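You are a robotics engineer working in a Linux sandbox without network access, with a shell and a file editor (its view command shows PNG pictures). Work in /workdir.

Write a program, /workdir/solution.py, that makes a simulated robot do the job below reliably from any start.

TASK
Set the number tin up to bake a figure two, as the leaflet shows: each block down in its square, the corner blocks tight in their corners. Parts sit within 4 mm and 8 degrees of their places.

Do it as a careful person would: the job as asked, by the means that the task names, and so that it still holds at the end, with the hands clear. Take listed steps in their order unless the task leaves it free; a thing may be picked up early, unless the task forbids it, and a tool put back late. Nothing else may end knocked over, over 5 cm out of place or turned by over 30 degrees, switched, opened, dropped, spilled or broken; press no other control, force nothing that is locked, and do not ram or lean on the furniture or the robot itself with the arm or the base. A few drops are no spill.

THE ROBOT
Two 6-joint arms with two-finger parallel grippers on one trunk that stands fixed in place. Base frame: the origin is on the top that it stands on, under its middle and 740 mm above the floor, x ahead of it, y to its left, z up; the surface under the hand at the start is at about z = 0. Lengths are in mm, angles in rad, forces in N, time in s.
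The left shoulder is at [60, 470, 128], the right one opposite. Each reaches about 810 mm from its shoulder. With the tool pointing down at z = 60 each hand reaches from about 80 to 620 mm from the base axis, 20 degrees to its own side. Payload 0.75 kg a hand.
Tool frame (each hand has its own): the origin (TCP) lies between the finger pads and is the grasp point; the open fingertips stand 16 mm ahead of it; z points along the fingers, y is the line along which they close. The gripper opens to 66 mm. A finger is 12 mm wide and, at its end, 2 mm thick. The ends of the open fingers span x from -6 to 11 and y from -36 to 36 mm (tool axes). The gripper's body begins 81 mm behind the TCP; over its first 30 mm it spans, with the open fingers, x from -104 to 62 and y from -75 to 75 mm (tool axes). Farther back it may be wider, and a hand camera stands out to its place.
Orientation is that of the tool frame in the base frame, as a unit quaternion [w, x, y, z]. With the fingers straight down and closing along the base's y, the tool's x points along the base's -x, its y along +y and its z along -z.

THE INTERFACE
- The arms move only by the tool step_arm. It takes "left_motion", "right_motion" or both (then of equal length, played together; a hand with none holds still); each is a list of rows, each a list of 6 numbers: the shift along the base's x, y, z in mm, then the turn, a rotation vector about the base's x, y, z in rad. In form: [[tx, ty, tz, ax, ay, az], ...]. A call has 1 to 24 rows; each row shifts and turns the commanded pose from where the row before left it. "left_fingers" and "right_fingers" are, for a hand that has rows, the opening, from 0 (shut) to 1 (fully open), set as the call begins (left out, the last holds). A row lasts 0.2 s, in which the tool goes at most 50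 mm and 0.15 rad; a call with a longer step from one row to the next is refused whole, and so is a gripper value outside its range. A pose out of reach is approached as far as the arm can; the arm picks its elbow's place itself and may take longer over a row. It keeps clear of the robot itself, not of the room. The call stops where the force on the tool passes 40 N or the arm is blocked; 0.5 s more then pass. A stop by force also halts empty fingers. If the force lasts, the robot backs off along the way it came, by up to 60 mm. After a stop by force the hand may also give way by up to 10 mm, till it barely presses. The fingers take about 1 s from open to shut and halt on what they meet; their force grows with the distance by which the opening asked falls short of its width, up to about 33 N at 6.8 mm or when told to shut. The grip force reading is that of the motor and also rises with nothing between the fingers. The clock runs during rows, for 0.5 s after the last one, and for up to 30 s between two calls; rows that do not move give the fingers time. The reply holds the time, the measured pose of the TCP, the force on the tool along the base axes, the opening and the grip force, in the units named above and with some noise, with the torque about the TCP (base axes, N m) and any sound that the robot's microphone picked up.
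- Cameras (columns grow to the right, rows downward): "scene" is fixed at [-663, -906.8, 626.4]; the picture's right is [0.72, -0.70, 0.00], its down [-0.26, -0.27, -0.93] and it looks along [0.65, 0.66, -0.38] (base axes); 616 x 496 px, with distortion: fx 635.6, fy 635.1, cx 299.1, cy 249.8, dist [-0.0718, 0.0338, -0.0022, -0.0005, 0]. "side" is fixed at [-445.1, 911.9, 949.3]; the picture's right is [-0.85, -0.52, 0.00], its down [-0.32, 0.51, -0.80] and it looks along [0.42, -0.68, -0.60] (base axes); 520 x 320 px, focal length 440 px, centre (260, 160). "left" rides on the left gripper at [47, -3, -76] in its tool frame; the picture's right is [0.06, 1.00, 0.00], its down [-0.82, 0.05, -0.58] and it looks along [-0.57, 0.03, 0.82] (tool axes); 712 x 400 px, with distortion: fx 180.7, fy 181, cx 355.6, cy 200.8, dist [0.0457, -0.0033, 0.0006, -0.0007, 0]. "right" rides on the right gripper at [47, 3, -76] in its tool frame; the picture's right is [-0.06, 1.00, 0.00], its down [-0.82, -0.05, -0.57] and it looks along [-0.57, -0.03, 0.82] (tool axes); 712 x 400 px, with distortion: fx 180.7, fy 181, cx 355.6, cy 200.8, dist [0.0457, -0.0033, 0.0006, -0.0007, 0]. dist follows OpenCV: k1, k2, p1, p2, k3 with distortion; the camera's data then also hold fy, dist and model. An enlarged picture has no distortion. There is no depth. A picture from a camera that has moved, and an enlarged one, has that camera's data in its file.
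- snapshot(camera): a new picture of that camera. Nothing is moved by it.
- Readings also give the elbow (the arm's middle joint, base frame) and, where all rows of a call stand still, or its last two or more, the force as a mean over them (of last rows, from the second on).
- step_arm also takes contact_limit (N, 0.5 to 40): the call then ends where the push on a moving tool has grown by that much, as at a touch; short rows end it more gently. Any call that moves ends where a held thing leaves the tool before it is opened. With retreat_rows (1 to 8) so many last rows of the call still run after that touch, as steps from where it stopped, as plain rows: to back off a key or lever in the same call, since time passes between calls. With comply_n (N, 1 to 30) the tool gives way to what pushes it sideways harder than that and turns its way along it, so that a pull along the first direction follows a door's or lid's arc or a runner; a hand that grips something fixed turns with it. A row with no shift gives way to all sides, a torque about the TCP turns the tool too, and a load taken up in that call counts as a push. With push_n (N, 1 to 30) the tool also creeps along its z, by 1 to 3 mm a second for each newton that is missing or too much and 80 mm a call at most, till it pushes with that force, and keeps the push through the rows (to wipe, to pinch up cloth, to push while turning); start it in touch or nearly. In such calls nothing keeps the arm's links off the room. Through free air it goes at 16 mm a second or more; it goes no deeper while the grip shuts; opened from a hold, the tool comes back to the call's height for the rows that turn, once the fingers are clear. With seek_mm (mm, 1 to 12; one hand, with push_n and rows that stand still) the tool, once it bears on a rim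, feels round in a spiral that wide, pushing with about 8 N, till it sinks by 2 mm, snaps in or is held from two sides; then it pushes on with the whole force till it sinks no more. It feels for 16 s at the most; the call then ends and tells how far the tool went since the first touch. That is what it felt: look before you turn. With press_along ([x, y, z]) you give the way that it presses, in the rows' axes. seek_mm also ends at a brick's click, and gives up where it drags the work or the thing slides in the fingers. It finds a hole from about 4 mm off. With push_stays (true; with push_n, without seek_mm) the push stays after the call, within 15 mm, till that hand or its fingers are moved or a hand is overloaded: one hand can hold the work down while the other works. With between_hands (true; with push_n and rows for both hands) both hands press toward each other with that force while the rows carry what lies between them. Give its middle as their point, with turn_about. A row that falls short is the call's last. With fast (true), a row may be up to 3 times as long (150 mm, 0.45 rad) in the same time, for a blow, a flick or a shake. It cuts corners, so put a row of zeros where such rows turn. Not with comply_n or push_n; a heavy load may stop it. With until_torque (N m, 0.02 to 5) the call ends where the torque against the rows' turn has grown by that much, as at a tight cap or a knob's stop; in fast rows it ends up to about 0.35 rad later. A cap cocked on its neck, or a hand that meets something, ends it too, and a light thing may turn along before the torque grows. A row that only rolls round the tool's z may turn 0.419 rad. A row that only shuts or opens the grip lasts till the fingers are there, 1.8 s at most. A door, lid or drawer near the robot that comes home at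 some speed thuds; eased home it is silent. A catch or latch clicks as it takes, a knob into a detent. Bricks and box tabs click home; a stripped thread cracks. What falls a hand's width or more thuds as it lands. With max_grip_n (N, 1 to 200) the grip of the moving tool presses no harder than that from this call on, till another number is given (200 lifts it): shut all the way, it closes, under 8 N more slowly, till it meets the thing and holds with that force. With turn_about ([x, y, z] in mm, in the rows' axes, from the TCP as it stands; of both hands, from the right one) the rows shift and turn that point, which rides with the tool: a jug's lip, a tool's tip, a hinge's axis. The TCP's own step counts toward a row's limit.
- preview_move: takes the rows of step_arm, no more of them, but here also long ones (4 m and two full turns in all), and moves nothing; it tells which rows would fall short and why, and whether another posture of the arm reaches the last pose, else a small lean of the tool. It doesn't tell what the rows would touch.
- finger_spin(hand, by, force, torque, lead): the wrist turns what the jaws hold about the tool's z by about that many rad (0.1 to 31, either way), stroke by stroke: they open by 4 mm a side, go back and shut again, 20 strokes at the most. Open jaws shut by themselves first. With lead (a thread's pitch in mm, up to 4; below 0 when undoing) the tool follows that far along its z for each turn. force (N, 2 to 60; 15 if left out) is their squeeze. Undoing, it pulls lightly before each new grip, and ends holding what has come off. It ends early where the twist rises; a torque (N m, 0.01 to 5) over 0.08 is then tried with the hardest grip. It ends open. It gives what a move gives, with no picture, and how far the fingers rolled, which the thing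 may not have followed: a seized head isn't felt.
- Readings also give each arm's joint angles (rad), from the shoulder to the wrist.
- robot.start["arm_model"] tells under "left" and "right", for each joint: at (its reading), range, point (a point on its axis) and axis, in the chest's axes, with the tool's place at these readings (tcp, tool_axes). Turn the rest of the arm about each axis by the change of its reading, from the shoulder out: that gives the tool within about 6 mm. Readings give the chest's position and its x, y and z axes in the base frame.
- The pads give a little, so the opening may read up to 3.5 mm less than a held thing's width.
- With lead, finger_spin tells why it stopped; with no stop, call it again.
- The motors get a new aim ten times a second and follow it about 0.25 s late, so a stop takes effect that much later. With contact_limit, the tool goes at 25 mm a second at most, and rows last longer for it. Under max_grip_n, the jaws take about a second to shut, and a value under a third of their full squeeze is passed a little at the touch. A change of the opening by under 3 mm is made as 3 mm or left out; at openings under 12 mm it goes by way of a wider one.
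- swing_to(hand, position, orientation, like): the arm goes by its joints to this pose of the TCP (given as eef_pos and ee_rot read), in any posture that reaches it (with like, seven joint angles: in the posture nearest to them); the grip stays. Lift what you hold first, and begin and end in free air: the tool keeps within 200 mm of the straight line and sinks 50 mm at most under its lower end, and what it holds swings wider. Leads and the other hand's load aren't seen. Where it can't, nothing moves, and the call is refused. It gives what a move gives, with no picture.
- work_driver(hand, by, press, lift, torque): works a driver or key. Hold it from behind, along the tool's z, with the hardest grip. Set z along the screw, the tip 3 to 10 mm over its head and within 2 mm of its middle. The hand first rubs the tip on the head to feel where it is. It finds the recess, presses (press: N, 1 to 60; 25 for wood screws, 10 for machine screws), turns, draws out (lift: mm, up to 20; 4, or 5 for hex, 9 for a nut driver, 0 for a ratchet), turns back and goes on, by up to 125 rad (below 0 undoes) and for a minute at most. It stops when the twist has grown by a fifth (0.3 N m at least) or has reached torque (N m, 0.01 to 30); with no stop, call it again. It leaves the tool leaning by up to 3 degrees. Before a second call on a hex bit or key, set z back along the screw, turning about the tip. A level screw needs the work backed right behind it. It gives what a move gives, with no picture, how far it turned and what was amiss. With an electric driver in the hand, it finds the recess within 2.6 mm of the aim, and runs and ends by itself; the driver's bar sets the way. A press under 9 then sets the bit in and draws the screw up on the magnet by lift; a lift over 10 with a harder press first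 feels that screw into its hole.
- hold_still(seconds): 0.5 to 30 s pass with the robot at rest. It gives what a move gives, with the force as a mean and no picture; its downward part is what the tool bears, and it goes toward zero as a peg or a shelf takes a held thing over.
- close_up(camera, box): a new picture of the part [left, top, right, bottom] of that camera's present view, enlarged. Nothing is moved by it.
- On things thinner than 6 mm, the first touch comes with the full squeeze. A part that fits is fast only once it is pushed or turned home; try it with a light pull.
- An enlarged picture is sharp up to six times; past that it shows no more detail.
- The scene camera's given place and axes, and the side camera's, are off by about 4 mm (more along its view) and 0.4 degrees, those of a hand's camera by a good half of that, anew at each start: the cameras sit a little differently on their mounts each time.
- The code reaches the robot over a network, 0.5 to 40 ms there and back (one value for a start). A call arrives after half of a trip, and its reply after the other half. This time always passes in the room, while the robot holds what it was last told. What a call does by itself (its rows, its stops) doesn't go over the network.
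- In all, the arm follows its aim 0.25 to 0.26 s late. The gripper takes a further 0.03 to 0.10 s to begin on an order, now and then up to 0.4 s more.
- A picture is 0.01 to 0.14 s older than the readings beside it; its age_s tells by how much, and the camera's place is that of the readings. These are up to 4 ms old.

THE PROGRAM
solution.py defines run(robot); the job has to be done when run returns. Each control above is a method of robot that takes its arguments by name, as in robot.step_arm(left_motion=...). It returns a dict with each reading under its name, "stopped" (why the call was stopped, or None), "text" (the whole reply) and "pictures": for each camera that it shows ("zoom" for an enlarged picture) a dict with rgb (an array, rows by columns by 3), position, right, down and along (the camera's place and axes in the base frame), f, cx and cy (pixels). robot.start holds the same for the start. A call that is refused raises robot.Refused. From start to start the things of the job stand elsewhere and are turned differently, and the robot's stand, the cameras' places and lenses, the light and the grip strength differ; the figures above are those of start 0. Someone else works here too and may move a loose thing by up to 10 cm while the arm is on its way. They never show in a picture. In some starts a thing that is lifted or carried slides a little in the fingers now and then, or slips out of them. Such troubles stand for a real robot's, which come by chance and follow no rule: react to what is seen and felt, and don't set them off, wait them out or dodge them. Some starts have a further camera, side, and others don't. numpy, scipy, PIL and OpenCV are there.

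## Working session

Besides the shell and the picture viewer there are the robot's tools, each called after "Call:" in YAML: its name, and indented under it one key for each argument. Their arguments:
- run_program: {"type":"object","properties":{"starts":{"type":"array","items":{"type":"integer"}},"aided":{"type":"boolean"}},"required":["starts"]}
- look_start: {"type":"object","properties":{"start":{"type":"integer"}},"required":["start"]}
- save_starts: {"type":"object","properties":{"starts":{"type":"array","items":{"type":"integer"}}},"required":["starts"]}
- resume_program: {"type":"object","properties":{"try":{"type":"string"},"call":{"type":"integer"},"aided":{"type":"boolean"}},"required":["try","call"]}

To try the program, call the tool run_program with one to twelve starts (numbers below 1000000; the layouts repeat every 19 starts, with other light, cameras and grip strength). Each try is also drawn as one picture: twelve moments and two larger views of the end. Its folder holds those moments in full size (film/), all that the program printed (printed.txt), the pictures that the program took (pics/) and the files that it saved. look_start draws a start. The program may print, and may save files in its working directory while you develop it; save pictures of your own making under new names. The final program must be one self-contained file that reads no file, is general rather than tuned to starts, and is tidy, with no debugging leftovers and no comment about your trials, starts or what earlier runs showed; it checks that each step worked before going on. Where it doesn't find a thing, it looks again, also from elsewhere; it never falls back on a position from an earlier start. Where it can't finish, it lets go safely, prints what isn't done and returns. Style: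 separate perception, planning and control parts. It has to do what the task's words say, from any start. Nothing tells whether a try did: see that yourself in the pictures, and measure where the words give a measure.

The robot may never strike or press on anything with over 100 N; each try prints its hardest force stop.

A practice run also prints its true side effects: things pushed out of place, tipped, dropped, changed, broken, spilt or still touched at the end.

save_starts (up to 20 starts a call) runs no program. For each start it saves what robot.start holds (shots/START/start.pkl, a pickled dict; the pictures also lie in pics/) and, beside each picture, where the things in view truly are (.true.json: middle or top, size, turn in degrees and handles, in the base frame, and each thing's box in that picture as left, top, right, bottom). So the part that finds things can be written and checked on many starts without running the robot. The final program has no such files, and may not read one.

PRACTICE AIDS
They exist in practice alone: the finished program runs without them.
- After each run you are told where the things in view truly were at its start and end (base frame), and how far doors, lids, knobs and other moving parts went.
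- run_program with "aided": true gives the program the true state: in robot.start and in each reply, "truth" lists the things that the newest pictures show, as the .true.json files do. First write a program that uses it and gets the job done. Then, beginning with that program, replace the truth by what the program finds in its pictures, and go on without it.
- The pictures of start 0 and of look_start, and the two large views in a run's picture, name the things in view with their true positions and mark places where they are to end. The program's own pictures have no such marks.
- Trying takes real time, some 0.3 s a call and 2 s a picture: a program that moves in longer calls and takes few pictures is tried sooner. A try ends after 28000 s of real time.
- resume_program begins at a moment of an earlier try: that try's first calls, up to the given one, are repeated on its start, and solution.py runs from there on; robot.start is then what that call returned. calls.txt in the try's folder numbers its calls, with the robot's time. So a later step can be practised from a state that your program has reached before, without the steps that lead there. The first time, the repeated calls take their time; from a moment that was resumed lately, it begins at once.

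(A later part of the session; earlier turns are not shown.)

```bash
cd /workdir/dev; cat p2_see.py
```

```text
# ======================================================================================
# Perception
# ======================================================================================

TINT_LIMIT = 0.06       # a block's colour begins here
import os; KB,KK,KF,KR,KM=eval(os.environ.get('K','2,0.6,100,3,0.2'))
DARK = 22               # below this brightness a picture tells neither colours nor edges for sure
SOFT_EDGE = 1.7         # by how many mm the shading may shift a rounded edge within the outline
DIRECTIONS = 8          # of the edges that a search tells apart


def sample(image, pixels):
    """The image's values at fractional pixels, which come in an array of rows."""
    pixels = pixels.astype(np.float32)
    return cv2.remap(image, pixels[..., 0], pixels[..., 1], cv2.INTER_LINEAR,
                     borderMode=cv2.BORDER_REPLICATE)


class Bias:
    """By how much a hand is really off what its motors tell.

    sag turns it and rise lifts it in the base frame; offset shifts its fingers before its camera.
    """

    def __init__(self):
        self.sag, self.rise, self.offset = np.eye(3), 0.0, np.zeros(3)

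    def true(self, reading):
        """Where the fingers are at a reading of the tool's pose."""
        return pose(reading[..., :3, 3] + self.rise * Z,
                    self.sag @ reading[..., :3, :3]) @ pose(self.offset)

    def as_read(self, tool):
        tool = tool @ pose(-self.offset)
        return pose(tool[..., :3, 3] - self.rise * Z, self.sag.T @ tool[..., :3, :3])

    def level(self, reading, seen):
        """Takes up that a thing seen at this pose stands level on the table; returns its pose."""
        before_hand = inverse(self.true(reading)) @ seen
        self.sag = turn_between(seen[:3, 2], Z) @ self.sag
        self.rise -= (self.true(reading) @ before_hand)[2, 3]
        return self.true(reading) @ before_hand


class View:
    """A picture of a hand's camera, with where the hand and its fingers were."""

    def __init__(self, picture, reading, opening, bias, white=None):
        axes = np.c_[picture["right"], picture["down"], picture["along"]]
        camera = pose(picture["position"], Rotation.from_matrix(axes).as_matrix())
        self.mount = inverse(reading) @ camera
        self.reading, self.opening, self.bias = reading, opening, bias
        self.focal = np.array([picture["f"], picture.get("fy", picture["f"])])
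        self.centre = np.array([picture["cx"], picture["cy"]])
        self.distortion = picture.get("dist")
        self.rgb = np.asarray(picture["rgb"], np.float32)
        self.size = np.array(self.rgb.shape[1::-1])
        self.white = self.find_white() if white is None else white
        self.locate()

    def locate(self):
        """Places tool and camera by what is now known of the hand's bias."""
        self.tool = self.bias.true(self.reading)
        self.camera = self.tool @ pose(-self.bias.offset) @ self.mount
        self.eye = self.camera[:3, 3]
        self.fingers = Thing(fingers_shape(round(self.opening)), self.tool)
        self.free = ~self.cover([self.fingers], round(self.focal[0] / 60))

    def find_white(self):
        """The colour that grey things have in this picture."""
        colours = self.rgb[::3, ::3].reshape(-1, 3) + 1
        light = colours.mean(1)
        plain = (np.ptp(colours, axis=1) < 0.25 * light) & (light > 60) & (light < 240)
        return np.median(colours[plain] / light[plain, None], 0) if plain.any() else np.ones(3)

    @cached_property
    def tint(self):
        """Above 0 where the picture is pink, below 0 where it is teal."""
        red, green, _ = cv2.split(cv2.GaussianBlur(self.rgb / self.white, (0, 0), 0.8))
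        return ((red - green) / (red + green + 30)).astype(np.float32)

    @cached_property
    def vivid(self):
        """The pixels that can show nothing grey."""
        return np.abs(self.tint) > 2.5 * TINT_LIMIT

    @cached_property
    def brightness(self):
        return cv2.GaussianBlur(self.rgb, (0, 0), 1.0).max(2)

    @cached_property
    def edge_distances(self):
        """For each direction, how many pixels away the nearest edge of that direction is."""
        smooth = cv2.GaussianBlur(self.rgb, (0, 0), 1.0)
        across, down = cv2.Sobel(smooth, -1, 1, 0), cv2.Sobel(smooth, -1, 0, 1)
        edges = cv2.Canny(across.astype(np.int16), down.astype(np.int16), 10, 22, L2gradient=True)
        slope = np.arctan2(2 * dot(across, down), dot(across, across) - dot(down, down)) / 2
        step = np.pi / DIRECTIONS
        return np.array([cv2.distanceTransform(
            np.uint8((edges == 0) | (np.abs(wrap(slope + np.pi / 2 - i * step, np.pi)) > step)),
            cv2.DIST_L2, 3) for i in range(DIRECTIONS)])

    def project(self, points):
        local = (points - self.eye) @ self.camera[:3, :3]
        flat = local[..., :2] / np.maximum(local[..., 2:], 1e-3)
        if self.distortion is not None:
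            k1, k2, p1, p2, _ = self.distortion
            x, y = flat[..., 0], flat[..., 1]
            r = np.minimum(x * x + y * y, 6.5)
            gain = 1 + k1 * r + k2 * r * r
            flat = np.stack([x * gain + 2 * p1 * x * y + p2 * (r + 2 * x * x),
                             y * gain + 2 * p2 * x * y + p1 * (r + 2 * y * y)], -1)
        return flat * self.focal + self.centre

    def scale(self, point):
        """Pixels to the mm at a point."""
        return self.focal[0] / max((point - self.eye) @ self.camera[:3, 2], 30.0)

    def frames(self, pixels, margin=3):
        return np.all((pixels >= margin) & (pixels < self.size - 1 - margin), -1)

    def cells(self, pixels):
        """The rows and columns to look pixels up with."""
        whole = np.clip(pixels + 0.5, 0, self.size - 1).astype(int)
        return whole[..., 1], whole[..., 0]

    def sees(self, points, obstacles=()):
        seen = self.frames(self.project(points))
        for thing in (self.fingers, *obstacles):
            if seen.any():
                seen[seen] = ~thing.hides(self.eye, points[seen], 1.0 if thing is self.fingers else 0.3)
        return seen

    def cover(self, things, grow=0):
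        """The pixels that these things take up, with a margin of so many more."""
        mask = np.zeros(self.size[::-1], np.uint8)
        for thing in things:
            for solid in thing.shape.solids:
                points = apply(thing.pose, solid.wire)
                points = points[(points - self.eye) @ self.camera[:3, 2] > 5]
                if len(points) > 2:
                    pixels = np.clip(self.project(points), -20000, 20000).round().astype(np.int32)
                    cv2.fillConvexPoly(mask, cv2.convexHull(pixels), 1)
        return cv2.dilate(mask, np.ones((2 * grow + 1,) * 2, np.uint8)) > 0


@dataclass
class Fit:
    """A thing's pose as a picture shows it."""
    pose: np.ndarray
    hits: int           # line points that lie on a line of the picture
    support: float      # their share of those that should show

    @property
    def merit(self):
        return self.hits * self.support


@dataclass
class Matches:
    """Points on a shape's lines, and where across those lines a picture has them."""
    points: np.ndarray
    across: np.ndarray      # directions in the picture
    gaps: np.ndarray        # pixels along those
    found: np.ndarray
    weights: np.ndarray     # less on lines that are seen end on or lie in the dark
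    reach: np.ndarray       # pixels that were searched


def match_lines(view, shape, at, obstacles, reach):
    """Looks across each line of a shape at this pose, reach mm far, for its picture."""
    lines = shape.lines_from(apply(inverse(at), view.eye))
    points = apply(at, lines[0])
    seen = view.frames(view.project(points)) if obstacles is None else view.sees(points, obstacles)
    if shape is TIN:
        seen &= ~view.vivid[view.cells(view.project(points))]
    if not seen.any():
        return None
    points, (_, tangents, outward, kinds, outline) = points[seen], (a[seen] for a in lines)
    pixels, scale = view.project(points), view.scale(points.mean(0))
    run = (view.project(points + 0.3 * rotate(at, tangents)) - pixels) / 0.3
    along = unit(run)
    across = along[:, ::-1] * (-1, 1)
    inward = dot(view.project(points + 0.3 * rotate(at, outward)) - pixels, across) < 0
    across[inward] *= -1

    soft = (kinds == EDGE) & ~outline
    reach = np.maximum(2.0, scale * np.where(soft, max(reach, SOFT_EDGE), reach))
    step = 0.5 if reach.max() < 7 else 1.0
    offsets = np.arange(-np.ceil(reach.max() + 4), np.ceil(reach.max() + 4) + 0.1, step)
    track = pixels[:, None] + across[:, None] * offsets[:, None]
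    colours = np.mean([sample(view.rgb, track + side * along[:, None]) for side in (-1, 0, 1)], 0)
    slopes = gaussian_filter1d(colours, 0.9 / step, 1, order=1) / step
    response = np.where(np.isin(kinds, (SHADE, RIM))[:, None], slopes.mean(2), length(slopes) / 1.5)
    ridges, width = kinds == RIDGE, max(1.1, 0.6 * scale) / step
    response[ridges] = -gaussian_filter1d(colours[ridges].mean(2), width, 1, order=2) * width ** 2
    favour = 1
    found, light = response > 1.5, sample(view.brightness, track)
    if isinstance(shape, BlockShape):
        tints = shape.tint * sample(view.tint, track)
        fading = -gaussian_filter1d(np.clip(tints, 0, 2.5 * TINT_LIMIT), 1.2 / step, 1, order=1) / step
        chroma = gaussian_filter1d(shape.tint * (colours / view.white) @ (1, -1, 0), 0.7 / step, 1)
        kept = chroma / np.maximum(np.maximum.accumulate(chroma, 1), 4)
        kept = np.where(outline[:, None], np.clip(np.roll(kept, round(KB / step), 1) / KK, 0, 1), 1)
        response = np.sqrt(response)
        favour = (1 + KF * (outline & (reach > KR))[:, None] * np.maximum(fading, 0) / np.maximum(response, 1)) * kept
        found &= np.roll(tints > TINT_LIMIT / 2, round(2 / step), 1) & (kept > KM)
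    found &= (response >= np.roll(response, 1, 1)) & (response >= np.roll(response, -1, 1))
    distance = offsets / reach[:, None]
    worth = np.where(found & (np.abs(distance) <= 1), response * favour, 0)
    rows, best = np.arange(len(points)), np.argmax(worth * np.exp(-0.5 * distance ** 2), 1)
    before, peak, after = (response[rows, best + i] for i in (-1, 0, 1))
    between = np.clip(0.5 * (before - after) / np.minimum(before - 2 * peak + after, -1e-6), -1, 1)
    found = worth[rows, best] > 0
    lit = found | (light[:, np.abs(offsets) <= 4].max(1) > DARK)
    weights = np.clip(length(run) / scale, 0.2, 1) * np.where(lit, 1, 0.2)
    return Matches(points, across, offsets[best] + step * between, found, weights, reach)


def fit_shape(view, shape, guess, obstacles, reach, leeway):
    """Moves a shape from a guessed pose till its lines lie on those of the picture.

    reach (mm) is how far the lines are first looked for. leeway tells how far the guess may
    be off: in mm along, and in rad about, the base's three axes. With obstacles None, not
    even the fingers count as hiding anything.
    """
    at, stiffness = guess, np.diag(1 / np.asarray(leeway, float) ** 2)
    middle = shape.points.mean(0)
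    for stage in (*(reach * 0.6 ** np.arange(np.log(1.2 / reach) / np.log(0.6))), 1.0, 0.8):
        lines, pivot = match_lines(view, shape, at, obstacles, stage), apply(at, middle)
        if lines is None:
            return Fit(at, 0, 0.0)
        pixels, slack = view.project(lines.points), lines.reach / 4
        pull = np.stack([dot(view.project(lines.points + 0.1 * axis) - pixels, lines.across)
                         for axis in np.eye(3)], -1) / 0.1
        rows = np.c_[pull, np.cross(lines.points - pivot, pull)]
        moved = np.r_[pivot - apply(guess, middle), difference(guess, at)[1]]
        misses = lines.gaps / 2
        for _ in range(6):
            weights = lines.found * lines.weights / (slack ** 2 + misses ** 2) / 2
            change = np.linalg.solve(rows.T @ (rows * weights[:, None]) + stiffness,
                                     rows.T @ (weights * lines.gaps) - stiffness @ moved)
            misses = lines.gaps - rows @ change
        at = shifted(turned(at, change[3:], pivot), change[:3])
    hits = lines.weights @ (lines.found & (np.abs(misses) < 2 * slack))
    return Fit(at, round(hits), hits / lines.weights.sum())


def line_scores(view, shape, poses, blocked, tolerance, every=4):
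    """For each pose, how many line points have an edge of the picture near, and how many show."""
    points, tangents = shape.points[::every], shape.tangents[::every]
    near, showing = np.zeros((2, len(poses)))
    for i in range(0, len(poses), 2000):
        some = poses[i:i + 2000]
        eyes = np.einsum("nji,nj->ni", some[:, :3, :3], view.eye - some[:, :3, 3])
        pixels = view.project(apply(some, points))
        run = view.project(apply(some, points + tangents)) - pixels
        direction = np.round(np.arctan2(run[..., 1], run[..., 0]) * DIRECTIONS / np.pi).astype(int)
        cells = view.cells(pixels)
        shows = shape.facing(eyes)[0][:, ::every] & view.frames(pixels) & ~blocked[cells]
        limit = max(2.0, tolerance * view.scale(some[:, :3, 3].mean(0)))
        distance = view.edge_distances[(direction % DIRECTIONS, *cells)]
        near[i:i + 2000] = np.sum(shows * np.maximum(1 - distance / limit, 0), 1)
        showing[i:i + 2000] = shows.sum(1)
    return near, showing


def best_apart(poses, scores, points, count, apart):
    """The best poses, of which no two put all the points within so many mm of each other."""
    order = np.argsort(-scores)[:4000]
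    placed, chosen = apply(poses[order], points), []
    while len(order) and len(chosen) < count:
        chosen.append(poses[order[0]])
        far = length(placed - placed[0]).max(1) > apart
        order, placed = order[far], placed[far]
    return chosen


def find_flat(view, shape, places, yaws, obstacles, tolerance, leeway):
    """Searches for a thing that stands level on the table at one of these places."""
    spots = np.c_[places, np.zeros(len(places))]
    poses = pose(spots[:, None], about(Z, yaws)[None]).reshape(-1, 4, 4)
    blocked = ~view.free | view.vivid | view.cover(obstacles)
    near, showing = line_scores(view, shape, poses, blocked, tolerance, len(shape.points) // 100)
    guesses = best_apart(poses, near / (showing + 20), shape.corners, 8, 2 * tolerance)
    fits = [fit_shape(view, shape, guess, obstacles, 2 * tolerance, leeway) for guess in guesses]
    return max(fits, key=lambda fit: fit.merit)
```

```bash
cd /workdir/dev; cat p3_find.py
```

```text
def find_fingers(views):
    """How far the fingers lie from where the views have them, in the tool's frame."""
    fits = [fit_shape(view, view.fingers.shape, view.tool, None, 7, (4, 4, 4, 1e-4, 1e-4, 1e-4))
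            for view in views]
    offsets = [apply(inverse(view.tool), fit.pose[:3, 3])
               for view, fit in zip(views, fits) if fit.support > 0.75]
    return np.median(offsets, 0) if offsets else np.zeros(3)


def find_tin(view, obstacles):
    """Searches all that the picture shows of the table for the tin."""
    places = grid(np.arange(80, 520, 8), np.arange(-300, 300, 8))
    places = places[view.frames(view.project(np.c_[places, np.zeros(len(places))]))]
    if not len(places):
        return None
    fit = find_flat(view, TIN, places, np.arange(-40, 41, 4) * DEG, obstacles, 8,
                    (30, 30, 10, 0.1, 0.1, 0.1))
    print(f"      tin anywhere hits {fit.hits} support {fit.support:.2f} at {fit.pose[:3, 3].round()}")  #dev
    return fit if fit.support > 0.6 and fit.hits > 120 and tilt_of(fit.pose) < 12 * DEG else None


def find_tin_again(view, last, obstacles):
    """Finds the tin within half a square of its last pose."""
    fit = fit_shape(view, TIN, last, obstacles, 3.5, (2, 2, 1, 0.005, 0.005, 0.015))
    if fit.support < 0.85:
        print(f"      tin near hits {fit.hits} support {fit.support:.2f}")  #dev
        steps = np.arange(-24, 25, 4)
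        far = find_flat(view, TIN, last[:2, 3] + grid(steps, steps),
                        yaw_of(last) + np.arange(-8, 9, 2) * DEG, obstacles, 4,
                        (10, 10, 5, 0.04, 0.04, 0.05))
        if far.merit > 1.15 * fit.merit:
            fit = far
    print(f"      tin hits {fit.hits} support {fit.support:.2f} moved {(fit.pose[:3, 3] - last[:3, 3]).round(1)} {(difference(last, fit.pose)[1] / DEG).round(1)}")  #dev
    return fit if fit.support > 0.65 and fit.hits > 30 else None


def find_leaflet(view, tin):
    """Searches beyond the head end of the tin for the leaflet."""
    places = tin.pose[:2, 3] + grid(np.arange(130, 330, 10), np.arange(-200, 201, 10))
    fit = find_flat(view, LEAFLET, places, np.arange(-30, 31, 3) * DEG, [tin], 10,
                    (20, 20, 3, 0.01, 0.01, 0.1))
    return fit if fit.support > 0.45 and fit.hits > 30 else None


@lru_cache
def search_attitudes(shape):
    """Rotations of a block, from likely to unlikely: resting, leaning, and all of them."""
    def spun(downs, count):
        spins = about(Z, np.arange(count) * 2 * np.pi / count)
        return [spins @ turn_between(down, -Z) for down in downs]

    def without_twins(attitudes):
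        likeness = [np.einsum("nij,ij->n", attitudes, twin[:3, :3] @ turn([0.1, 0.2, 0.3]))
                    for twin in shape.symmetries]
        return attitudes[np.argmax(likeness, 0) == 0]

    heights, angles = np.linspace(-0.99, 0.99, 90), 2.4 * np.arange(90)
    sphere = np.c_[np.sqrt(1 - heights ** 2)[:, None] * np.c_[np.cos(angles), np.sin(angles)], heights]
    kinds = shape.resting_attitudes(36), spun(0.27 * compass(6) - Z, 28), spun(sphere, 20)
    return [without_twins(np.vstack(kind)) for kind in kinds]


class BlockSearch:
    """Finds the blocks of one shape in one picture, one after the other."""

    def __init__(self, view, shape, obstacles):
        self.view, self.shape, self.obstacles = view, shape, list(obstacles)
        self.coloured = shape.tint * view.tint > TINT_LIMIT
        self.bare = ~self.coloured & (view.brightness > DARK)

    def cover(self, *shapes, grow=0):
        return self.view.cover([thing for thing in self.obstacles if thing.shape in shapes], grow)

    def all(self, level, thorough):
        """The blocks, other than the obstacles, that rest at about this height."""
        view, found = self.view, []
        spots = grid(*(np.arange(-450, 450, 3) + middle for middle in view.eye[:2]), [level + 22])
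        spots = spots[(spots[:, 0] > -80) & (spots[:, 0] < 700) & (np.abs(spots[:, 1]) < 650)]
        spots = spots[view.frames(view.project(spots))]
        spots = spots[self.coloured[view.cells(view.project(spots))]]
        spots = spots[view.sees(spots, [thing for thing in self.obstacles if thing.shape is LEAFLET])]
        while len(spots):
            left = np.uint8(self.coloured & view.free & ~self.cover(SQUARE, CORNER, grow=2))
            depth = cv2.distanceTransform(left, cv2.DIST_L2, 3)[view.cells(view.project(spots))]
            depth /= view.focal[0] / ((spots - view.eye) @ view.camera[:3, 2])
            if depth.max() < 7:
                break
            apart = length(spots - spots[np.argmax(depth)])
            fit = self.best_at(spots[(apart < 36) & (depth > 3)], level, thorough)
            if fit is not None:
                found.append(Thing(self.shape, fit.pose))
                self.obstacles.append(found[-1])
            spots = spots[apart > (6 if fit else 25)]
        return found

    def best_at(self, spots, level, thorough):
        best, most = None, 0.55
        for attitudes in search_attitudes(self.shape)[:3 if thorough else 2]:
            if most < 0.8:
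                for fit in self.fits_at(spots[::1 + len(attitudes) // 400], level, attitudes):
                    worth = self.worth(fit)
                    if worth > most:
                        best, most = fit, worth
        return best

    def fits_at(self, spots, level, attitudes):
        """Fits from the likeliest poses that have the block's middle on the rays to these spots."""
        view, shape = self.view, self.shape
        heights = level - np.min(attitudes[:, 2] @ (shape.corners - shape.middle).T, 1)
        shares = (heights - view.eye[2]) / (spots[0, 2] - view.eye[2])
        middles = view.eye + shares[:, None, None] * (spots - view.eye)
        poses = pose(middles - (attitudes @ shape.middle)[:, None], attitudes[:, None]).reshape(-1, 4, 4)
        blocked = ~view.free | self.cover(SQUARE, CORNER)
        allowed = self.coloured | blocked | self.cover(TIN)
        pixels = view.project(apply(poses, shape.inside))
        poses = poses[np.sum(view.frames(pixels) & ~allowed[view.cells(pixels)], 1) <= 1]
        if not len(poses):
            return []
        near, showing = line_scores(view, shape, poses, blocked, 4.5, 3)
        guesses = best_apart(poses, near / (showing + 8), shape.inside, 12, 7)
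        return [self.refit(guess, 5, 0.2) for guess in guesses]

    def refit(self, guess, reach, turn_leeway, leeway=None):
        leeway = [leeway] * 3 if leeway else [2 * reach, 2 * reach, 5]
        return fit_shape(self.view, self.shape, guess, self.obstacles, reach, leeway + [turn_leeway] * 3)

    def best_of(self, fits):
        """The pose of the worthiest fit, and its worth. Of nearly equal ones the first is taken."""
        worths = np.array([self.worth(fit) for fit in fits])
        best = np.argmax(worths > worths.max() - 0.025)
        return fits[best].pose, worths[best]

    def worth(self, fit):
        """Near 1 for a fit whose lines are all there and that is coloured all over."""
        thing, view = Thing(self.shape, fit.pose), self.view
        pixels = np.argwhere(view.cover([thing])[::4, ::4] & view.free[::4, ::4])[:, ::-1] * 4
        if len(pixels) < 10 or thing.lowest < -15:
            return 0.0
        grey = pixels[self.bare[pixels[:, 1], pixels[:, 0]]]
        rays = np.c_[(grey - view.centre) / view.focal, np.ones(len(grey))] @ view.camera[:3, :3].T
        depth = (thing.middle - view.eye) @ view.camera[:3, 2]
        bare = view.sees(view.eye + depth * rays, self.obstacles).sum() / len(pixels)
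        inside = apply(fit.pose, self.shape.inside)
        sunk = max([0] + [-other.distance(inside).min() for other in self.obstacles])
        return 1.08 * fit.support * fit.hits / (fit.hits + 12) - 3 * max(bare - 0.04, 0) - 0.05 * sunk


class Scene:
    """What is known of the things on the table."""

    def __init__(self, fixtures):
        self.fixtures, self.tin, self.leaflet = fixtures, None, None
        self.blocks = []        # all that are known and not in a hand
        self.placed = {}        # those of them that were seen to sit in a place, by place

    def things(self, without=None):
        return [thing for thing in (self.tin, self.leaflet, *self.blocks)
                if thing is not None and thing is not without]

    def obstacles(self, without=None):
        return self.fixtures + self.things(without)

    def loose(self, shape=None):
        return [block for block in self.blocks
                if block not in self.placed.values() and shape in (None, block.shape)]

    def in_tin(self, at):
        """A pose in the tin's frame."""
        return inverse(self.tin.pose) @ at

    def holds(self, point):
        """Whether a point lies over the tin's floor."""
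        return np.all(np.abs(apply(inverse(self.tin.pose), point)[:2]) < (2.5 * PITCH, 1.5 * PITCH))

    def missing(self):
        """The shapes of which fewer blocks are known than the figure takes."""
        return [shape for shape in (SQUARE, CORNER)
                if sum(block.shape is shape for block in self.blocks) < 4]

    def take_tin(self, view, fit):
        """Levels the hand by the tin, and moves what is in and by the tin along with it."""
        seen = view.bias.level(view.reading, fit.pose)
        view.locate()
        if self.tin is not None:
            along = [block for block in self.blocks if self.holds(block.middle)]
            if self.leaflet is not None and length(seen[:3, 3] - self.tin.pose[:3, 3]) < 35:
                along.append(self.leaflet)
            for thing in along:
                thing.pose = seen @ self.in_tin(thing.pose)
        self.tin = Thing(TIN, seen)

    def see_tin(self, view, load=None, anywhere=False, least=0.0):
        """Whether the picture shows the tin with at least this support; brings it up to date."""
        held = [Thing(load.shape, view.tool @ load.pose)] if load else []
        fit = find_tin(view, held) if anywhere else find_tin_again(view, self.tin.pose, self.blocks + held)
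        if fit is None or fit.support < least:
            return False
        self.take_tin(view, fit)
        return True

    def shown_share(self, view, block):
        """How much of a block the picture should show."""
        points = block.shape.lines_from(apply(inverse(block.pose), view.eye))[0]
        return view.sees(apply(block.pose, points[::3]), self.things(block)).mean()

    def see_block(self, view, block, least=0.6):
        """Whether the picture shows a block about where it was; brings its pose up to date."""
        search = BlockSearch(view, block.shape, self.things(block))
        seen, worth = search.best_of([search.refit(block.pose, reach, 0.025 * reach) for reach in (2, 4, 7)])
        print(f"      {block.shape.name} at {block.middle.round(0)} worth {worth:.2f} moved {(seen[:3, 3] - block.pose[:3, 3]).round(1)} {(difference(block.pose, seen)[1] / DEG).round(1)}")  #dev
        if worth > least:
            block.pose = seen
        return worth > least

    def see_blocks(self, view, thorough=False):
        """Brings the loose blocks in a picture up to date and adds new ones; returns those seen."""
        seen, unseen = [], {}
        for block in self.loose():
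            shown = self.shown_share(view, block)
            if shown > 0.4 and self.see_block(view, block, 0.72):
                seen.append(block)
            else:
                unseen[block] = shown
        self.blocks = [block for block in self.blocks if block not in unseen]
        found = []
        for level in (5.0, TIN_RIM) if thorough else (5.0,):
            for shape in (SQUARE, CORNER):
                found += BlockSearch(view, shape, self.things() + found).all(level, thorough)
        for block, shown in unseen.items():
            same = [new for new in found if new.shape is block.shape
                    and length(new.middle - block.middle) < 30]
            if same:
                block.pose = block.shape.nearest_twin(same[0].pose, block.pose)[0]
                found.remove(same[0])
                seen.append(block)
            if same or shown < 0.75:
                self.blocks.append(block)
            print(f"      unseen {block.shape.name} {block.middle.round(0)} tilt {tilt_of(block.pose) / DEG:.0f} shown {shown:.2f} again {bool(same)}") if shown >= 0.4 or same else None  #dev
        for new in found:  #dev
            print(f"      new {new.shape.name} {new.middle.round(0)} tilt {tilt_of(new.pose) / DEG:.0f}")  #dev
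        self.blocks += found
        return seen + found

    def see_held(self, view, load):
        """Whether the picture shows the load, a block in the tool's frame; brings it up to date."""
        search, last = BlockSearch(view, load.shape, self.things()), view.tool @ load.pose
        seen, worth = search.best_of([search.refit(last, 1.5, 0.01, 0.6),
                                      search.refit(last, 3, 0.06), search.refit(last, 7, 0.15)])
        if worth < 0.6:
            print(f"      held near worth {worth:.2f}")  #dev
            pad = apply(view.tool, PAD)
            spins = rotate(view.tool, grid([0], np.arange(-90, 91, 10), (-12, 0, 12)) * DEG)
            swung = search.best_of([search.refit(turned(last, spin, pad), 6, 0.15) for spin in spins])
            if swung[1] > max(worth + 0.15, 0.68):
                seen, worth = swung
        moved = difference(load.pose, inverse(view.tool) @ seen)  #dev
        print(f"      held worth {worth:.2f} moved {moved[0].round(1)} {(moved[1] / DEG).round(1)}")  #dev
        if worth > 0.5:
            load.pose = inverse(view.tool) @ seen
        return worth > 0.5
```

```bash
cd /workdir/dev; cat p4_plan.py p4b_route.py
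```

```text
# ======================================================================================
# Planning
# ======================================================================================

DOWN = np.diag([-1.0, 1.0, -1.0])           # the tool pointing down and closing along y
CAMERA = np.array([47.0, 0.0, -76.0])       # the hand's camera, in the tool's frame
CAMERA_AXES = np.array([[0, -0.82, -0.57], [1, 0, 0], [0, -0.57, 0.82]])
SIGHT = unit([-0.1, 0.0, 1.0])              # the middle of what the fingers leave it to see
KNOB_OPENING = 38.0                         # of the fingers on their way round a knob
KNOB_GRIP = 58.5                            # how high on a block they hold it
CARRY = 98.0                                # the height of a carried block's underside
OVER_RIBS = 10.5                            # and its height just before it is set down

JOINT_LOW = np.array([-2.9, -1.2, 0.3, -2.0, 0.3, -2.85])
JOINT_HIGH = np.array([2.9, 1.33, 2.7, 2.0, 2.12, 2.85])


class Hand:
    """An arm's geometry, and its hand's bias.

    The joints are counted alike for both arms: swing, lean, bend, roll, pitch and spin.
    """

    def __init__(self, side, model, chest):
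        points = np.array(model["point"], float)
        self.side, self.outward = side, np.sign(points[1, 1]) * Y
        self.shoulder = points[1] + chest
        self.upper, self.fore = length(points[3] - points[1]), length(points[5] - points[3])
        self.wrist = length(model["tcp"] - points[5])
        self.bias = Bias()
        self.mishaps = []       # poses of the tool at which a step went wrong

    def reading_at(self, joints):
        swing, lean, bend, roll, pitch, spin = np.moveaxis(joints, -1, 0)
        upper = about(Z, swing) @ about(Y, lean)
        fore = upper @ about(Y, bend)
        tool = fore @ about(Z, roll) @ about(Y, pitch) @ about(Z, spin)
        return pose(self.shoulder + self.upper * upper[..., 2] + self.fore * fore[..., 2]
                    + self.wrist * tool[..., 2], tool)

    def joints_at(self, reading):
        wrist = reading[..., :3, 3] - self.wrist * reading[..., :3, 2] - self.shoulder
        swing = np.arctan2(wrist[..., 1], wrist[..., 0])
        bend = np.arccos(np.clip((dot(wrist, wrist) - self.upper ** 2 - self.fore ** 2)
                                 / (2 * self.upper * self.fore), -1, 1))
        lean = angle_between(wrist, Z) - np.arctan2(self.fore * np.sin(bend),
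                                                    self.upper + self.fore * np.cos(bend))
        rest = about(Y, -lean - bend) @ about(Z, -swing) @ reading[..., :3, :3]
        return np.stack([swing, lean, bend, np.arctan2(rest[..., 1, 2], rest[..., 0, 2]),
                         np.arccos(np.clip(rest[..., 2, 2], -1, 1)),
                         np.arctan2(rest[..., 2, 1], -rest[..., 2, 0])], -1)

    def tool_at(self, joints):
        return self.bias.true(self.reading_at(joints))

    def joints_for(self, tool):
        return self.joints_at(self.bias.as_read(tool))

    def strain(self, tool):
        """How awkward poses of the tool are for the arm; infinite where they are out of reach."""
        joints = self.joints_for(tool)
        margins = np.minimum(joints - JOINT_LOW, JOINT_HIGH - joints)
        cost = np.sum(np.maximum(1 - margins / 0.3, 0) ** 2, -1) + 0.5 * joints[..., 3] ** 2
        for mishap in self.mishaps:
            apart = (tool - mishap)[..., :3, :] / (0.7, 0.7, 0.7, 50)
            cost = cost + 2 * np.exp(-np.sum(apart ** 2, (-1, -2)))
        return np.where(margins.min(-1) > 0, cost, np.inf)


def skin(xs, ys, zs, step=22):
    """Points all over the surface of a box."""
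    spans = [np.linspace(a, b, int(np.ceil((b - a) / step)) + 1) for a, b in (xs, ys, zs)]
    points = grid(*spans)
    return points[np.any((points == points[0]) | (points == points[-1]), 1)]


GRIPPER_BODY = np.vstack([
    skin((-24, 30), (-75, 75), (-92, -63)),         # the fingers' rail
    skin((40, 62), (-12, 12), (-88, -66)),          # the camera
    skin((-30, 30), (-24, 24), (-225, -100), 32),   # the motors up to the wrist
    skin((-112, -60), (-22, 22), (-130, -90))])     # the housing opposite the camera


FINGER = fingers_shape(0).solids[0].wire
GRIPPER = np.vstack([FINGER, FINGER * (1, -1, 1), GRIPPER_BODY])
GRIPPER_SIDES = np.repeat((0.5, -0.5, 0), (len(FINGER), len(FINGER), len(GRIPPER_BODY)))
GRIPPER_ROOM = np.where(GRIPPER_SIDES, 2 + 0.08 * (FINGER_TIP - GRIPPER[:, 2]), 9.0)


def gripper_points(tools, openings):
    """Points all over the gripper, for each of these poses and openings."""
    apart = np.multiply.outer(openings, GRIPPER_SIDES)
    return apply(tools, GRIPPER) + apart[..., None] * tools[..., None, :3, 1]


def robot_itself(hands):
    """The post in the middle and the bases of the arms."""
    ring = compass(12)
    solids = [Solid.prism(48 * ring, 0, 105),
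              Solid(np.vstack([24 * ring + (0, 0, 100), 24 * ring + (-190, 0, 600)]))]
    for hand in hands:
        foot = hand.shoulder * (1, 1, 0)
        solids += [Solid.prism(foot + 108 * ring, 0, 12), Solid.prism(foot + 72 * ring, 0, 80),
                   Solid.prism(foot + 50 * ring, 0, 420)]
    return [Thing(Shape([solid], lines_of(solid, 500, 0)), np.eye(4)) for solid in solids]


def room_around(points, things, floor=0.0, enough=25.0):
    """How far points are from the floor and from the nearest thing, if nearer than enough."""
    flat = points.reshape(-1, 3)
    room = np.minimum(flat[:, 2] - floor, enough)
    for thing in things:
        corners = apply(thing.pose, thing.shape.corners)
        near = np.flatnonzero(flat[:, 2] < corners[:, 2].max() + enough)
        for axis in (1, 0):
            values, span = flat[near, axis], corners[:, axis]
            near = near[(values > span.min() - enough) & (values < span.max() + enough)]
        room[near] = np.minimum(room[near], thing.distance(flat[near]))
    return room.reshape(points.shape[:-1])


def gripper_room(tools, openings, things, floor=0.0):
    """By how many mm the gripper has more room than it needs, at each of these poses."""
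    return np.min(room_around(gripper_points(tools, openings), things, floor) - GRIPPER_ROOM, -1)


def crowding(room):
    return np.where(room < 0, np.inf, 2 * np.maximum(1 - room / 8, 0) ** 2)


def tool_attitudes(tilts, count=24):
    """The tool turned all round the upright, and tilted about the line along which it closes.

    At a tilt above 0 its camera is on the lower side. Returns the rotations and their tilts.
    """
    azimuth, tilt = grid(np.arange(count) * 2 * np.pi / count, np.array(tilts) * DEG).T
    return about(Z, azimuth) @ DOWN @ about(Y, -tilt), tilt


def plan_look(hand, now, target, distance, things, lowest=120.0, prefer=None):
    """A pose of the tool from which its camera sees a point from above, or None."""
    attitudes, _ = tool_attitudes((-15, 0, 10, 20, 30, 40, 50))
    tools = pose(target - attitudes @ (CAMERA + distance * SIGHT), attitudes)
    way = np.abs(hand.joints_for(tools) - hand.joints_for(now)).max(1)
    cost = (hand.strain(tools) + (angle_between(attitudes @ SIGHT, -Z) / 0.4) ** 2 + 0.3 * way
            + crowding(gripper_room(tools, FULL_OPENING, things) - 8))
    if prefer is not None:
        cost += 8 * angle_between(attitudes[:, :, 0] * (1, 1, 0), prefer) ** 2
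    cost[tools[:, 2, 3] < lowest] = np.inf
    return tools[np.argmin(cost)] if np.isfinite(cost.min()) else None


def plan_travel(hand, now, goal, opening, load, things):
    """The joints along a clear way between two poses; load is a thing in the tool's frame."""
    def way_over(stops):
        joints = hand.joints_for(np.array(stops))
        legs = [np.linspace(a, b, 2 + int(np.abs(b - a).max() / 0.03))[1:]
                for a, b in zip(joints, joints[1:])]
        return np.vstack([joints[:1], *legs])

    def least_room(joints):
        tools = hand.tool_at(joints)
        room = gripper_room(tools, opening, things)
        if load is not None:
            carried = apply(tools @ load.pose, load.shape.wire)
            room = np.minimum(room, room_around(carried, things).min(1) - 3)
        return np.min(room - np.minimum(min(room[0], room[-1]) - 2, 5))

    def raised(tool, by):
        """The tool higher up, and drawn in as far as the arm needs it to get there."""
        inward = unit((hand.shoulder - tool[:3, 3]) * (1, 1, 0))
        tools = shifted(tool, by * Z + np.outer((0, 15, 30, 60, 100), inward))
        return next(iter(tools[np.isfinite(hand.strain(tools))]), tool)

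    routes = [[now, goal]] + [[now, raised(now, by), raised(goal, by), goal] for by in (25, 60, 110)]
    routes.append([now, raised(now, 60), resting_pose(hand), raised(goal, 60), goal])
    return next((way for way in map(way_over, routes) if least_room(way) >= 0), None)


def resting_pose(hand):
    """High up at the hand's own side, out of the other one's way."""
    return pose(hand.shoulder * (1, 1, 0) + (230, 0, 290), DOWN)



@dataclass(frozen=True, eq=False)
class Place:
    """Where a block belongs in the tin.

    home tells, for the tin's x and y, on which side it has a wall or a neighbour to meet.
    A block whose place is tight on both sides goes in twisted.
    """
    name: str
    shape: BlockShape
    cell: tuple
    yaw: float
    home: tuple
    twist: float = 0.0

    @property
    def pose(self):
        return flat_pose(self.cell[0] * PITCH, self.cell[1] * PITCH, TIN_FLOOR, self.yaw)

    def entry(self, height, share=1.0):
        """The block on its way in: clear of all sides at share 1, over its place at share 0."""
        at = turned(self.pose, Z * self.twist * share, apply(self.pose, self.shape.knob))
        outline = self.shape.body.corners
        jut = np.max(apply(at, outline)[:, :2] * self.home, 0) \
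            - np.max(apply(self.pose, outline)[:, :2] * self.home, 0)
        least = 0.7 if self.shape is CORNER else 0.0
        gap = least + (4.0 - least) * share
        return shifted(at, (*(-(jut + gap) * self.home), height - TIN_FLOOR))

    def miss(self, at):
        """By which shift and turn a block's pose in the tin's frame is off this place."""
        return difference(self.pose, self.shape.nearest_twin(at, self.pose)[0])

    def seats(self, at, slack=1.0):
        """Whether a block at this pose in the tin's frame is down in this place, not up on a rib."""
        shift, spin = self.miss(at)
        print(f"      seat {self.name}: {shift.round(1)} {(spin / DEG).round(1)}")  #dev
        misses = np.array([np.abs(shift[:2]).max(), shift[2], length(spin[:2]), abs(spin[2])])
        return np.all(misses < slack * np.array([1.7, 1.8, 2 * DEG, 3 * DEG]))

    def is_blocked_by(self, shape, at):
        """Whether a block at this pose in the tin's frame is in the way of this place."""
        outline = apply(at, shape.wire) * (1, 1, 0) + BLOCK_TOP / 2 * Z
        return min(Thing(self.shape, self.entry(TIN_FLOOR, share)).distance(outline).min()
                   for share in (0, 1)) < 2


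FIGURE_TWO = (
    Place("upper left square", SQUARE, (1, 1), 0, (0, 1)),
    Place("upper middle square", SQUARE, (1, 0), 0, (0, 1)),
    Place("lower right square", SQUARE, (-1, -1), 0, (0, -1)),
    Place("lower middle square", SQUARE, (-1, 0), 0, (0, -1)),
    Place("top left corner", CORNER, (2, 1), 180 * DEG, (1, 1), -30 * DEG),
    Place("top right corner", CORNER, (2, -1), 90 * DEG, (1, -1)),
    Place("middle left corner", CORNER, (0, 1), 180 * DEG, (1, 1)),
    Place("middle right corner", CORNER, (0, -1), 0, (-1, -1)))


@dataclass
class Grasps:
    """Poses of the tool in a block's frame, each with the width held and a cost; or just one."""
    tools: np.ndarray
    widths: np.ndarray
    costs: np.ndarray

    @property
    def openings(self):
        return np.where(self.widths > KNOB_OPENING, FULL_OPENING, KNOB_OPENING)

    def __getitem__(self, which):
        return Grasps(self.tools[which], self.widths[which], self.costs[which])


@lru_cache
def grasps_of(shape):
    """All ways to hold a block: by its knob or, if it lies awkwardly, by its body."""
    attitudes, tilts = tool_attitudes((-60, -45, -30, -15, 0, 10, 20, 30, 45, 60, 75))
    tools = [pose(shape.knob + KNOB_GRIP * Z, attitudes)]
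    widths = [np.full(len(tilts), 2 * KNOB_RADIUS)]
    costs = [np.maximum(np.abs(tilts) / (45 * DEG), 1) ** 2 - 1]
    tips = shape.knob + 0.55 * (shape.body.corners[:len(shape.body.corners) // 2] - shape.knob)
    pinches = [(Z, (*tip[:2], BLOCK_TOP / 2), BLOCK_TOP, 0) for tip in tips]
    if shape is SQUARE:
        pinches += [(axis, shape.middle, 2 * BLOCK_HALF, 8) for axis in (X, Y)]
    for axis, point, width, short in pinches:
        for closing in (axis, -axis):
            attitudes = turn_between(Y, closing) @ about(Y, np.arange(24) * 15 * DEG)
            tools.append(pose(point - short * attitudes[:, :, 2], attitudes))
            widths.append(np.full(24, width))
            costs.append(np.full(24, 2.0))
    grasps = Grasps(np.vstack(tools) @ pose(-PAD), np.concatenate(widths), np.concatenate(costs))

    by_knob = grasps.widths < KNOB_OPENING
    room = np.inf
    for back in (0, 8, 16, 24, 32):
        points = gripper_points(backed(grasps.tools, back), grasps.widths + 1)
        body, _, head, neck = (solid.distance(points) for solid in shape.solids)
        body[np.outer(~by_knob, GRIPPER_SIDES != 0)] = np.inf
        knob = np.where(by_knob[:, None], np.inf, np.minimum(head, neck))
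        room = np.minimum(room, np.min(np.minimum(body, knob) - GRIPPER_ROOM, 1))
    grasps.costs += np.maximum(1 - room / 2, 0)
    return grasps[room > -0.5]


def backed(tool, by):
    """The tool drawn back along its fingers."""
    return tool @ pose(-by * Z)


def pose_costs(hand, tools, openings, things, floor, ways):
    """What it costs a hand to be at each of these poses, and at those that ways(poses) adds."""
    costs = (angle_between(tools[..., :3, 2], -Z) / (30 * DEG)) ** 2
    costs[costs > 5] = np.inf
    possible = np.isfinite(costs)
    costs[possible] += np.max([hand.strain(way) for way in ways(tools[possible], possible)], 0)
    possible = np.isfinite(costs)
    openings = np.broadcast_to(openings, costs.shape)[possible]
    costs[possible] += crowding(np.min([gripper_room(way, openings, things, floor)
                                        for way in ways(tools[possible], possible)[:2]], 0))
    return costs


def grasp_costs(hand, poses, grasps, things, floor=0.0):
    """What it costs to take a block up from, or to set it down at, each pose with each grasp."""
    def ways(tools, _):
        return tools, backed(tools, 30), backed(tools, 70), shifted(tools, CARRY * Z)

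    tools = poses[..., None, :, :] @ grasps.tools
    return grasps.costs + pose_costs(hand, tools, grasps.openings, things, floor, ways)


def insert_costs(hand, place, grasps, scene, without):
    """What it costs to put a block into its place with each grasp."""
    stops = scene.tin.pose @ np.array([place.pose, place.entry(10), place.entry(CARRY)])
    inside = [block for block in scene.blocks if block is not without and scene.holds(block.middle)]
    things = [thing for thing in scene.obstacles() if thing not in scene.blocks] + inside
    tools = stops[0] @ grasps.tools
    costs = pose_costs(hand, tools, grasps.openings, things, 0.0,
                       lambda _, which: stops[:, None] @ grasps.tools[which])
    costs += 2 * (angle_between(tools[:, :3, 2], -Z) / (30 * DEG)) ** 2
    costs[(grasps.widths > KNOB_OPENING) | (costs > 12)] = np.inf
    block = Thing(place.shape, stops[0])
    for i in np.flatnonzero(np.isfinite(costs)):
        costs[i] += 10 * np.exp(-lines_in_sight(tools[i], scene.tin, [block, *inside]) / 14)
        costs[i] += 4 * np.exp(-lines_in_sight(tools[i], block, [scene.tin, *inside]) / 8)
    return grasps.costs + costs


def lines_in_sight(tool, thing, others):
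    """How many line points of a thing a hand would see from a pose, in the worst direction."""
    eye = apply(tool, CAMERA)
    points, tangents, *_ = thing.shape.lines_from(apply(inverse(thing.pose), eye))
    points = apply(thing.pose, points)
    right, down, along = ((apply(inverse(tool), points) - CAMERA) @ CAMERA_AXES).T
    seen = (np.abs(right) < 0.95 * along) & (down < 0) & (down > -1.05 * along)
    if isinstance(thing.shape, BlockShape):
        seen &= points[:, 2] < thing.pose[2, 3] + BLOCK_TOP - 0.01
    for other in (Thing(fingers_shape(2 * KNOB_RADIUS), tool), *others):
        seen[seen] = ~other.hides(eye, points[seen], 0.5)
    level = tangents[seen, :2]
    return np.linalg.eigvalsh(level.T @ level)[0]


def parking_poses(shape, scene, without):
    """Poses at which a block can be set down for a new grasp, and what each costs."""
    things = scene.obstacles(without)
    upright, *lying = shape.resting_attitudes(12)
    inside = apply(scene.tin.pose, grid(np.arange(-100, 101, 25), (-46, -23, 0, 23, 46), [TIN_RIB]))
    poses = pose(inside[:, None] - upright @ shape.knob, upright).reshape(-1, 4, 4)
    room = room_around(apply(poses, shape.wire), things, -100).min(1)
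    poses, costs = poses[room > 6], crowding(room[room > 6] - 6)

    outside = grid(np.arange(150, 400, 30), np.arange(-400, 401, 30), [30])
    room = room_around(outside, things, -200, 110)
    spots = []
    for side in (-1, 1, -1, 1):
        merit = np.where(outside[:, 1] * side > 0, room - np.abs(np.abs(outside[:, 1]) - 230) / 8, -np.inf)
        merit[room < 60] = -np.inf
        if np.isfinite(merit.max()) and not scene.holds(outside[np.argmax(merit)]):
            spots.append(outside[np.argmax(merit)])
            room = np.minimum(room, length(outside - spots[-1]) - 30)
    attitudes = np.vstack([upright, *lying])
    heights = BOARD_TOP / 2 - np.min(attitudes[:, 2] @ (shape.corners - shape.middle).T, 1)
    for spot in spots:
        middles = spot * (1, 1, 0) + np.outer(heights, Z)
        poses = np.vstack([poses, pose(middles - attitudes @ shape.middle, attitudes)])
        costs = np.r_[costs, np.full(len(attitudes), 2.0)]
    return poses, costs


STOP_COST = 4.0         # of setting a block down for a new grasp


@dataclass
class Start:
    """How the move of a block begins. twin is that of its look-alike poses which is meant."""
    cost: float
    hand: Hand
    grasp: Grasps
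    block: Thing
    twin: np.ndarray


def cheapest_start(hands, scene, blocks, onward=None):
    """The best way to take up one of the blocks, given what it costs each hand to go on with each grasp."""
    starts = []
    for block in blocks:
        twins, grasps = block.pose @ block.shape.symmetries, grasps_of(block.shape)
        for hand in hands:
            costs = grasp_costs(hand, twins, grasps, scene.obstacles(block), min(block.lowest, BOARD_TOP))
            costs += onward[hand] if onward else 0
            twin, grasp = np.unravel_index(np.argmin(costs), costs.shape)
            starts.append(Start(costs.min(), hand, grasps[grasp], block, twins[twin]))
    return min(starts, key=lambda start: start.cost)


def plan_stops(hands, scene, place, without):
    """What the way to a place costs by way of up to two stops for a new grasp.

    Returns the poses to stop at, the cost from each of them, and that with each hand's grasps.
    """
    grasps, things = grasps_of(place.shape), scene.obstacles(without)
    poses, fees = parking_poses(place.shape, scene, without)
    holds = {hand: grasp_costs(hand, poses, grasps, things) for hand in hands}
    onward = inserts = {hand: insert_costs(hand, place, grasps, scene, without) for hand in hands}
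    for _ in range(2):
        rest = STOP_COST + fees + np.min([holds[hand] + onward[hand] for hand in hands], (0, 2))
        onward = {hand: np.minimum(inserts[hand], np.min(holds[hand] + rest[:, None], 0, initial=np.inf))
                  for hand in hands}
    return poses, rest, onward


def plan_start(hands, scene, blocks, place):
    """How to begin the cheapest chain of grasps and stops that takes one of some blocks to a place."""
    inserts = {hand: insert_costs(hand, place, grasps_of(place.shape), scene, blocks[0]) for hand in hands}
    start = cheapest_start(hands, scene, blocks, inserts)
    for block in sorted(blocks, key=lambda block: tilt_of(block.pose) > 45 * DEG):
        if start.cost > STOP_COST + 2:
            other = cheapest_start(hands, scene, [block], plan_stops(hands, scene, place, block)[2])
            start = min(start, other, key=lambda start: start.cost)
            if np.isfinite(other.cost):
                break
    return start


def grasps_on(load, width):
    """The grasp that a hand has of its load, for each of the load's look-alike poses."""
    tools = inverse(load.pose @ load.shape.symmetries)
    return Grasps(tools, np.full(len(tools), width), np.zeros(len(tools)))


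def plan_delivery(hands, scene, hand, load, width, place):
    """Where a hand is to take its load: its look-alike pose in the tool's frame that is meant,
    and the pose to set it down at, or None for its place. Returns None if there is no way."""
    grasps = grasps_on(load, width)
    direct = insert_costs(hand, place, grasps, scene, None)
    if direct.min() > STOP_COST + 2:
        poses, rest, _ = plan_stops(hands, scene, place, None)
        costs = grasp_costs(hand, poses, grasps, scene.obstacles()) + np.minimum(rest, 100)[:, None]
        if costs.min(initial=np.inf) < direct.min():
            stop, twin = np.unravel_index(np.argmin(costs), costs.shape)
            return inverse(grasps.tools[twin]), poses[stop]
    return (inverse(grasps.tools[np.argmin(direct)]), None) if np.isfinite(direct.min()) else None


def plan_aside(scene, hand, load, width):
    """A free pose outside the tin at which a hand can set its load down, or None."""
    poses = [at for at in parking_poses(load.shape, scene, None)[0] if not scene.holds(at[:3, 3])]
    if not poses:
        return None
    costs = grasp_costs(hand, np.array(poses), grasps_on(load, width), scene.obstacles())[:, 0]
    costs += tilt_of(np.array(poses))
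    return poses[np.argmin(costs)] if np.isfinite(costs.min()) else None
```

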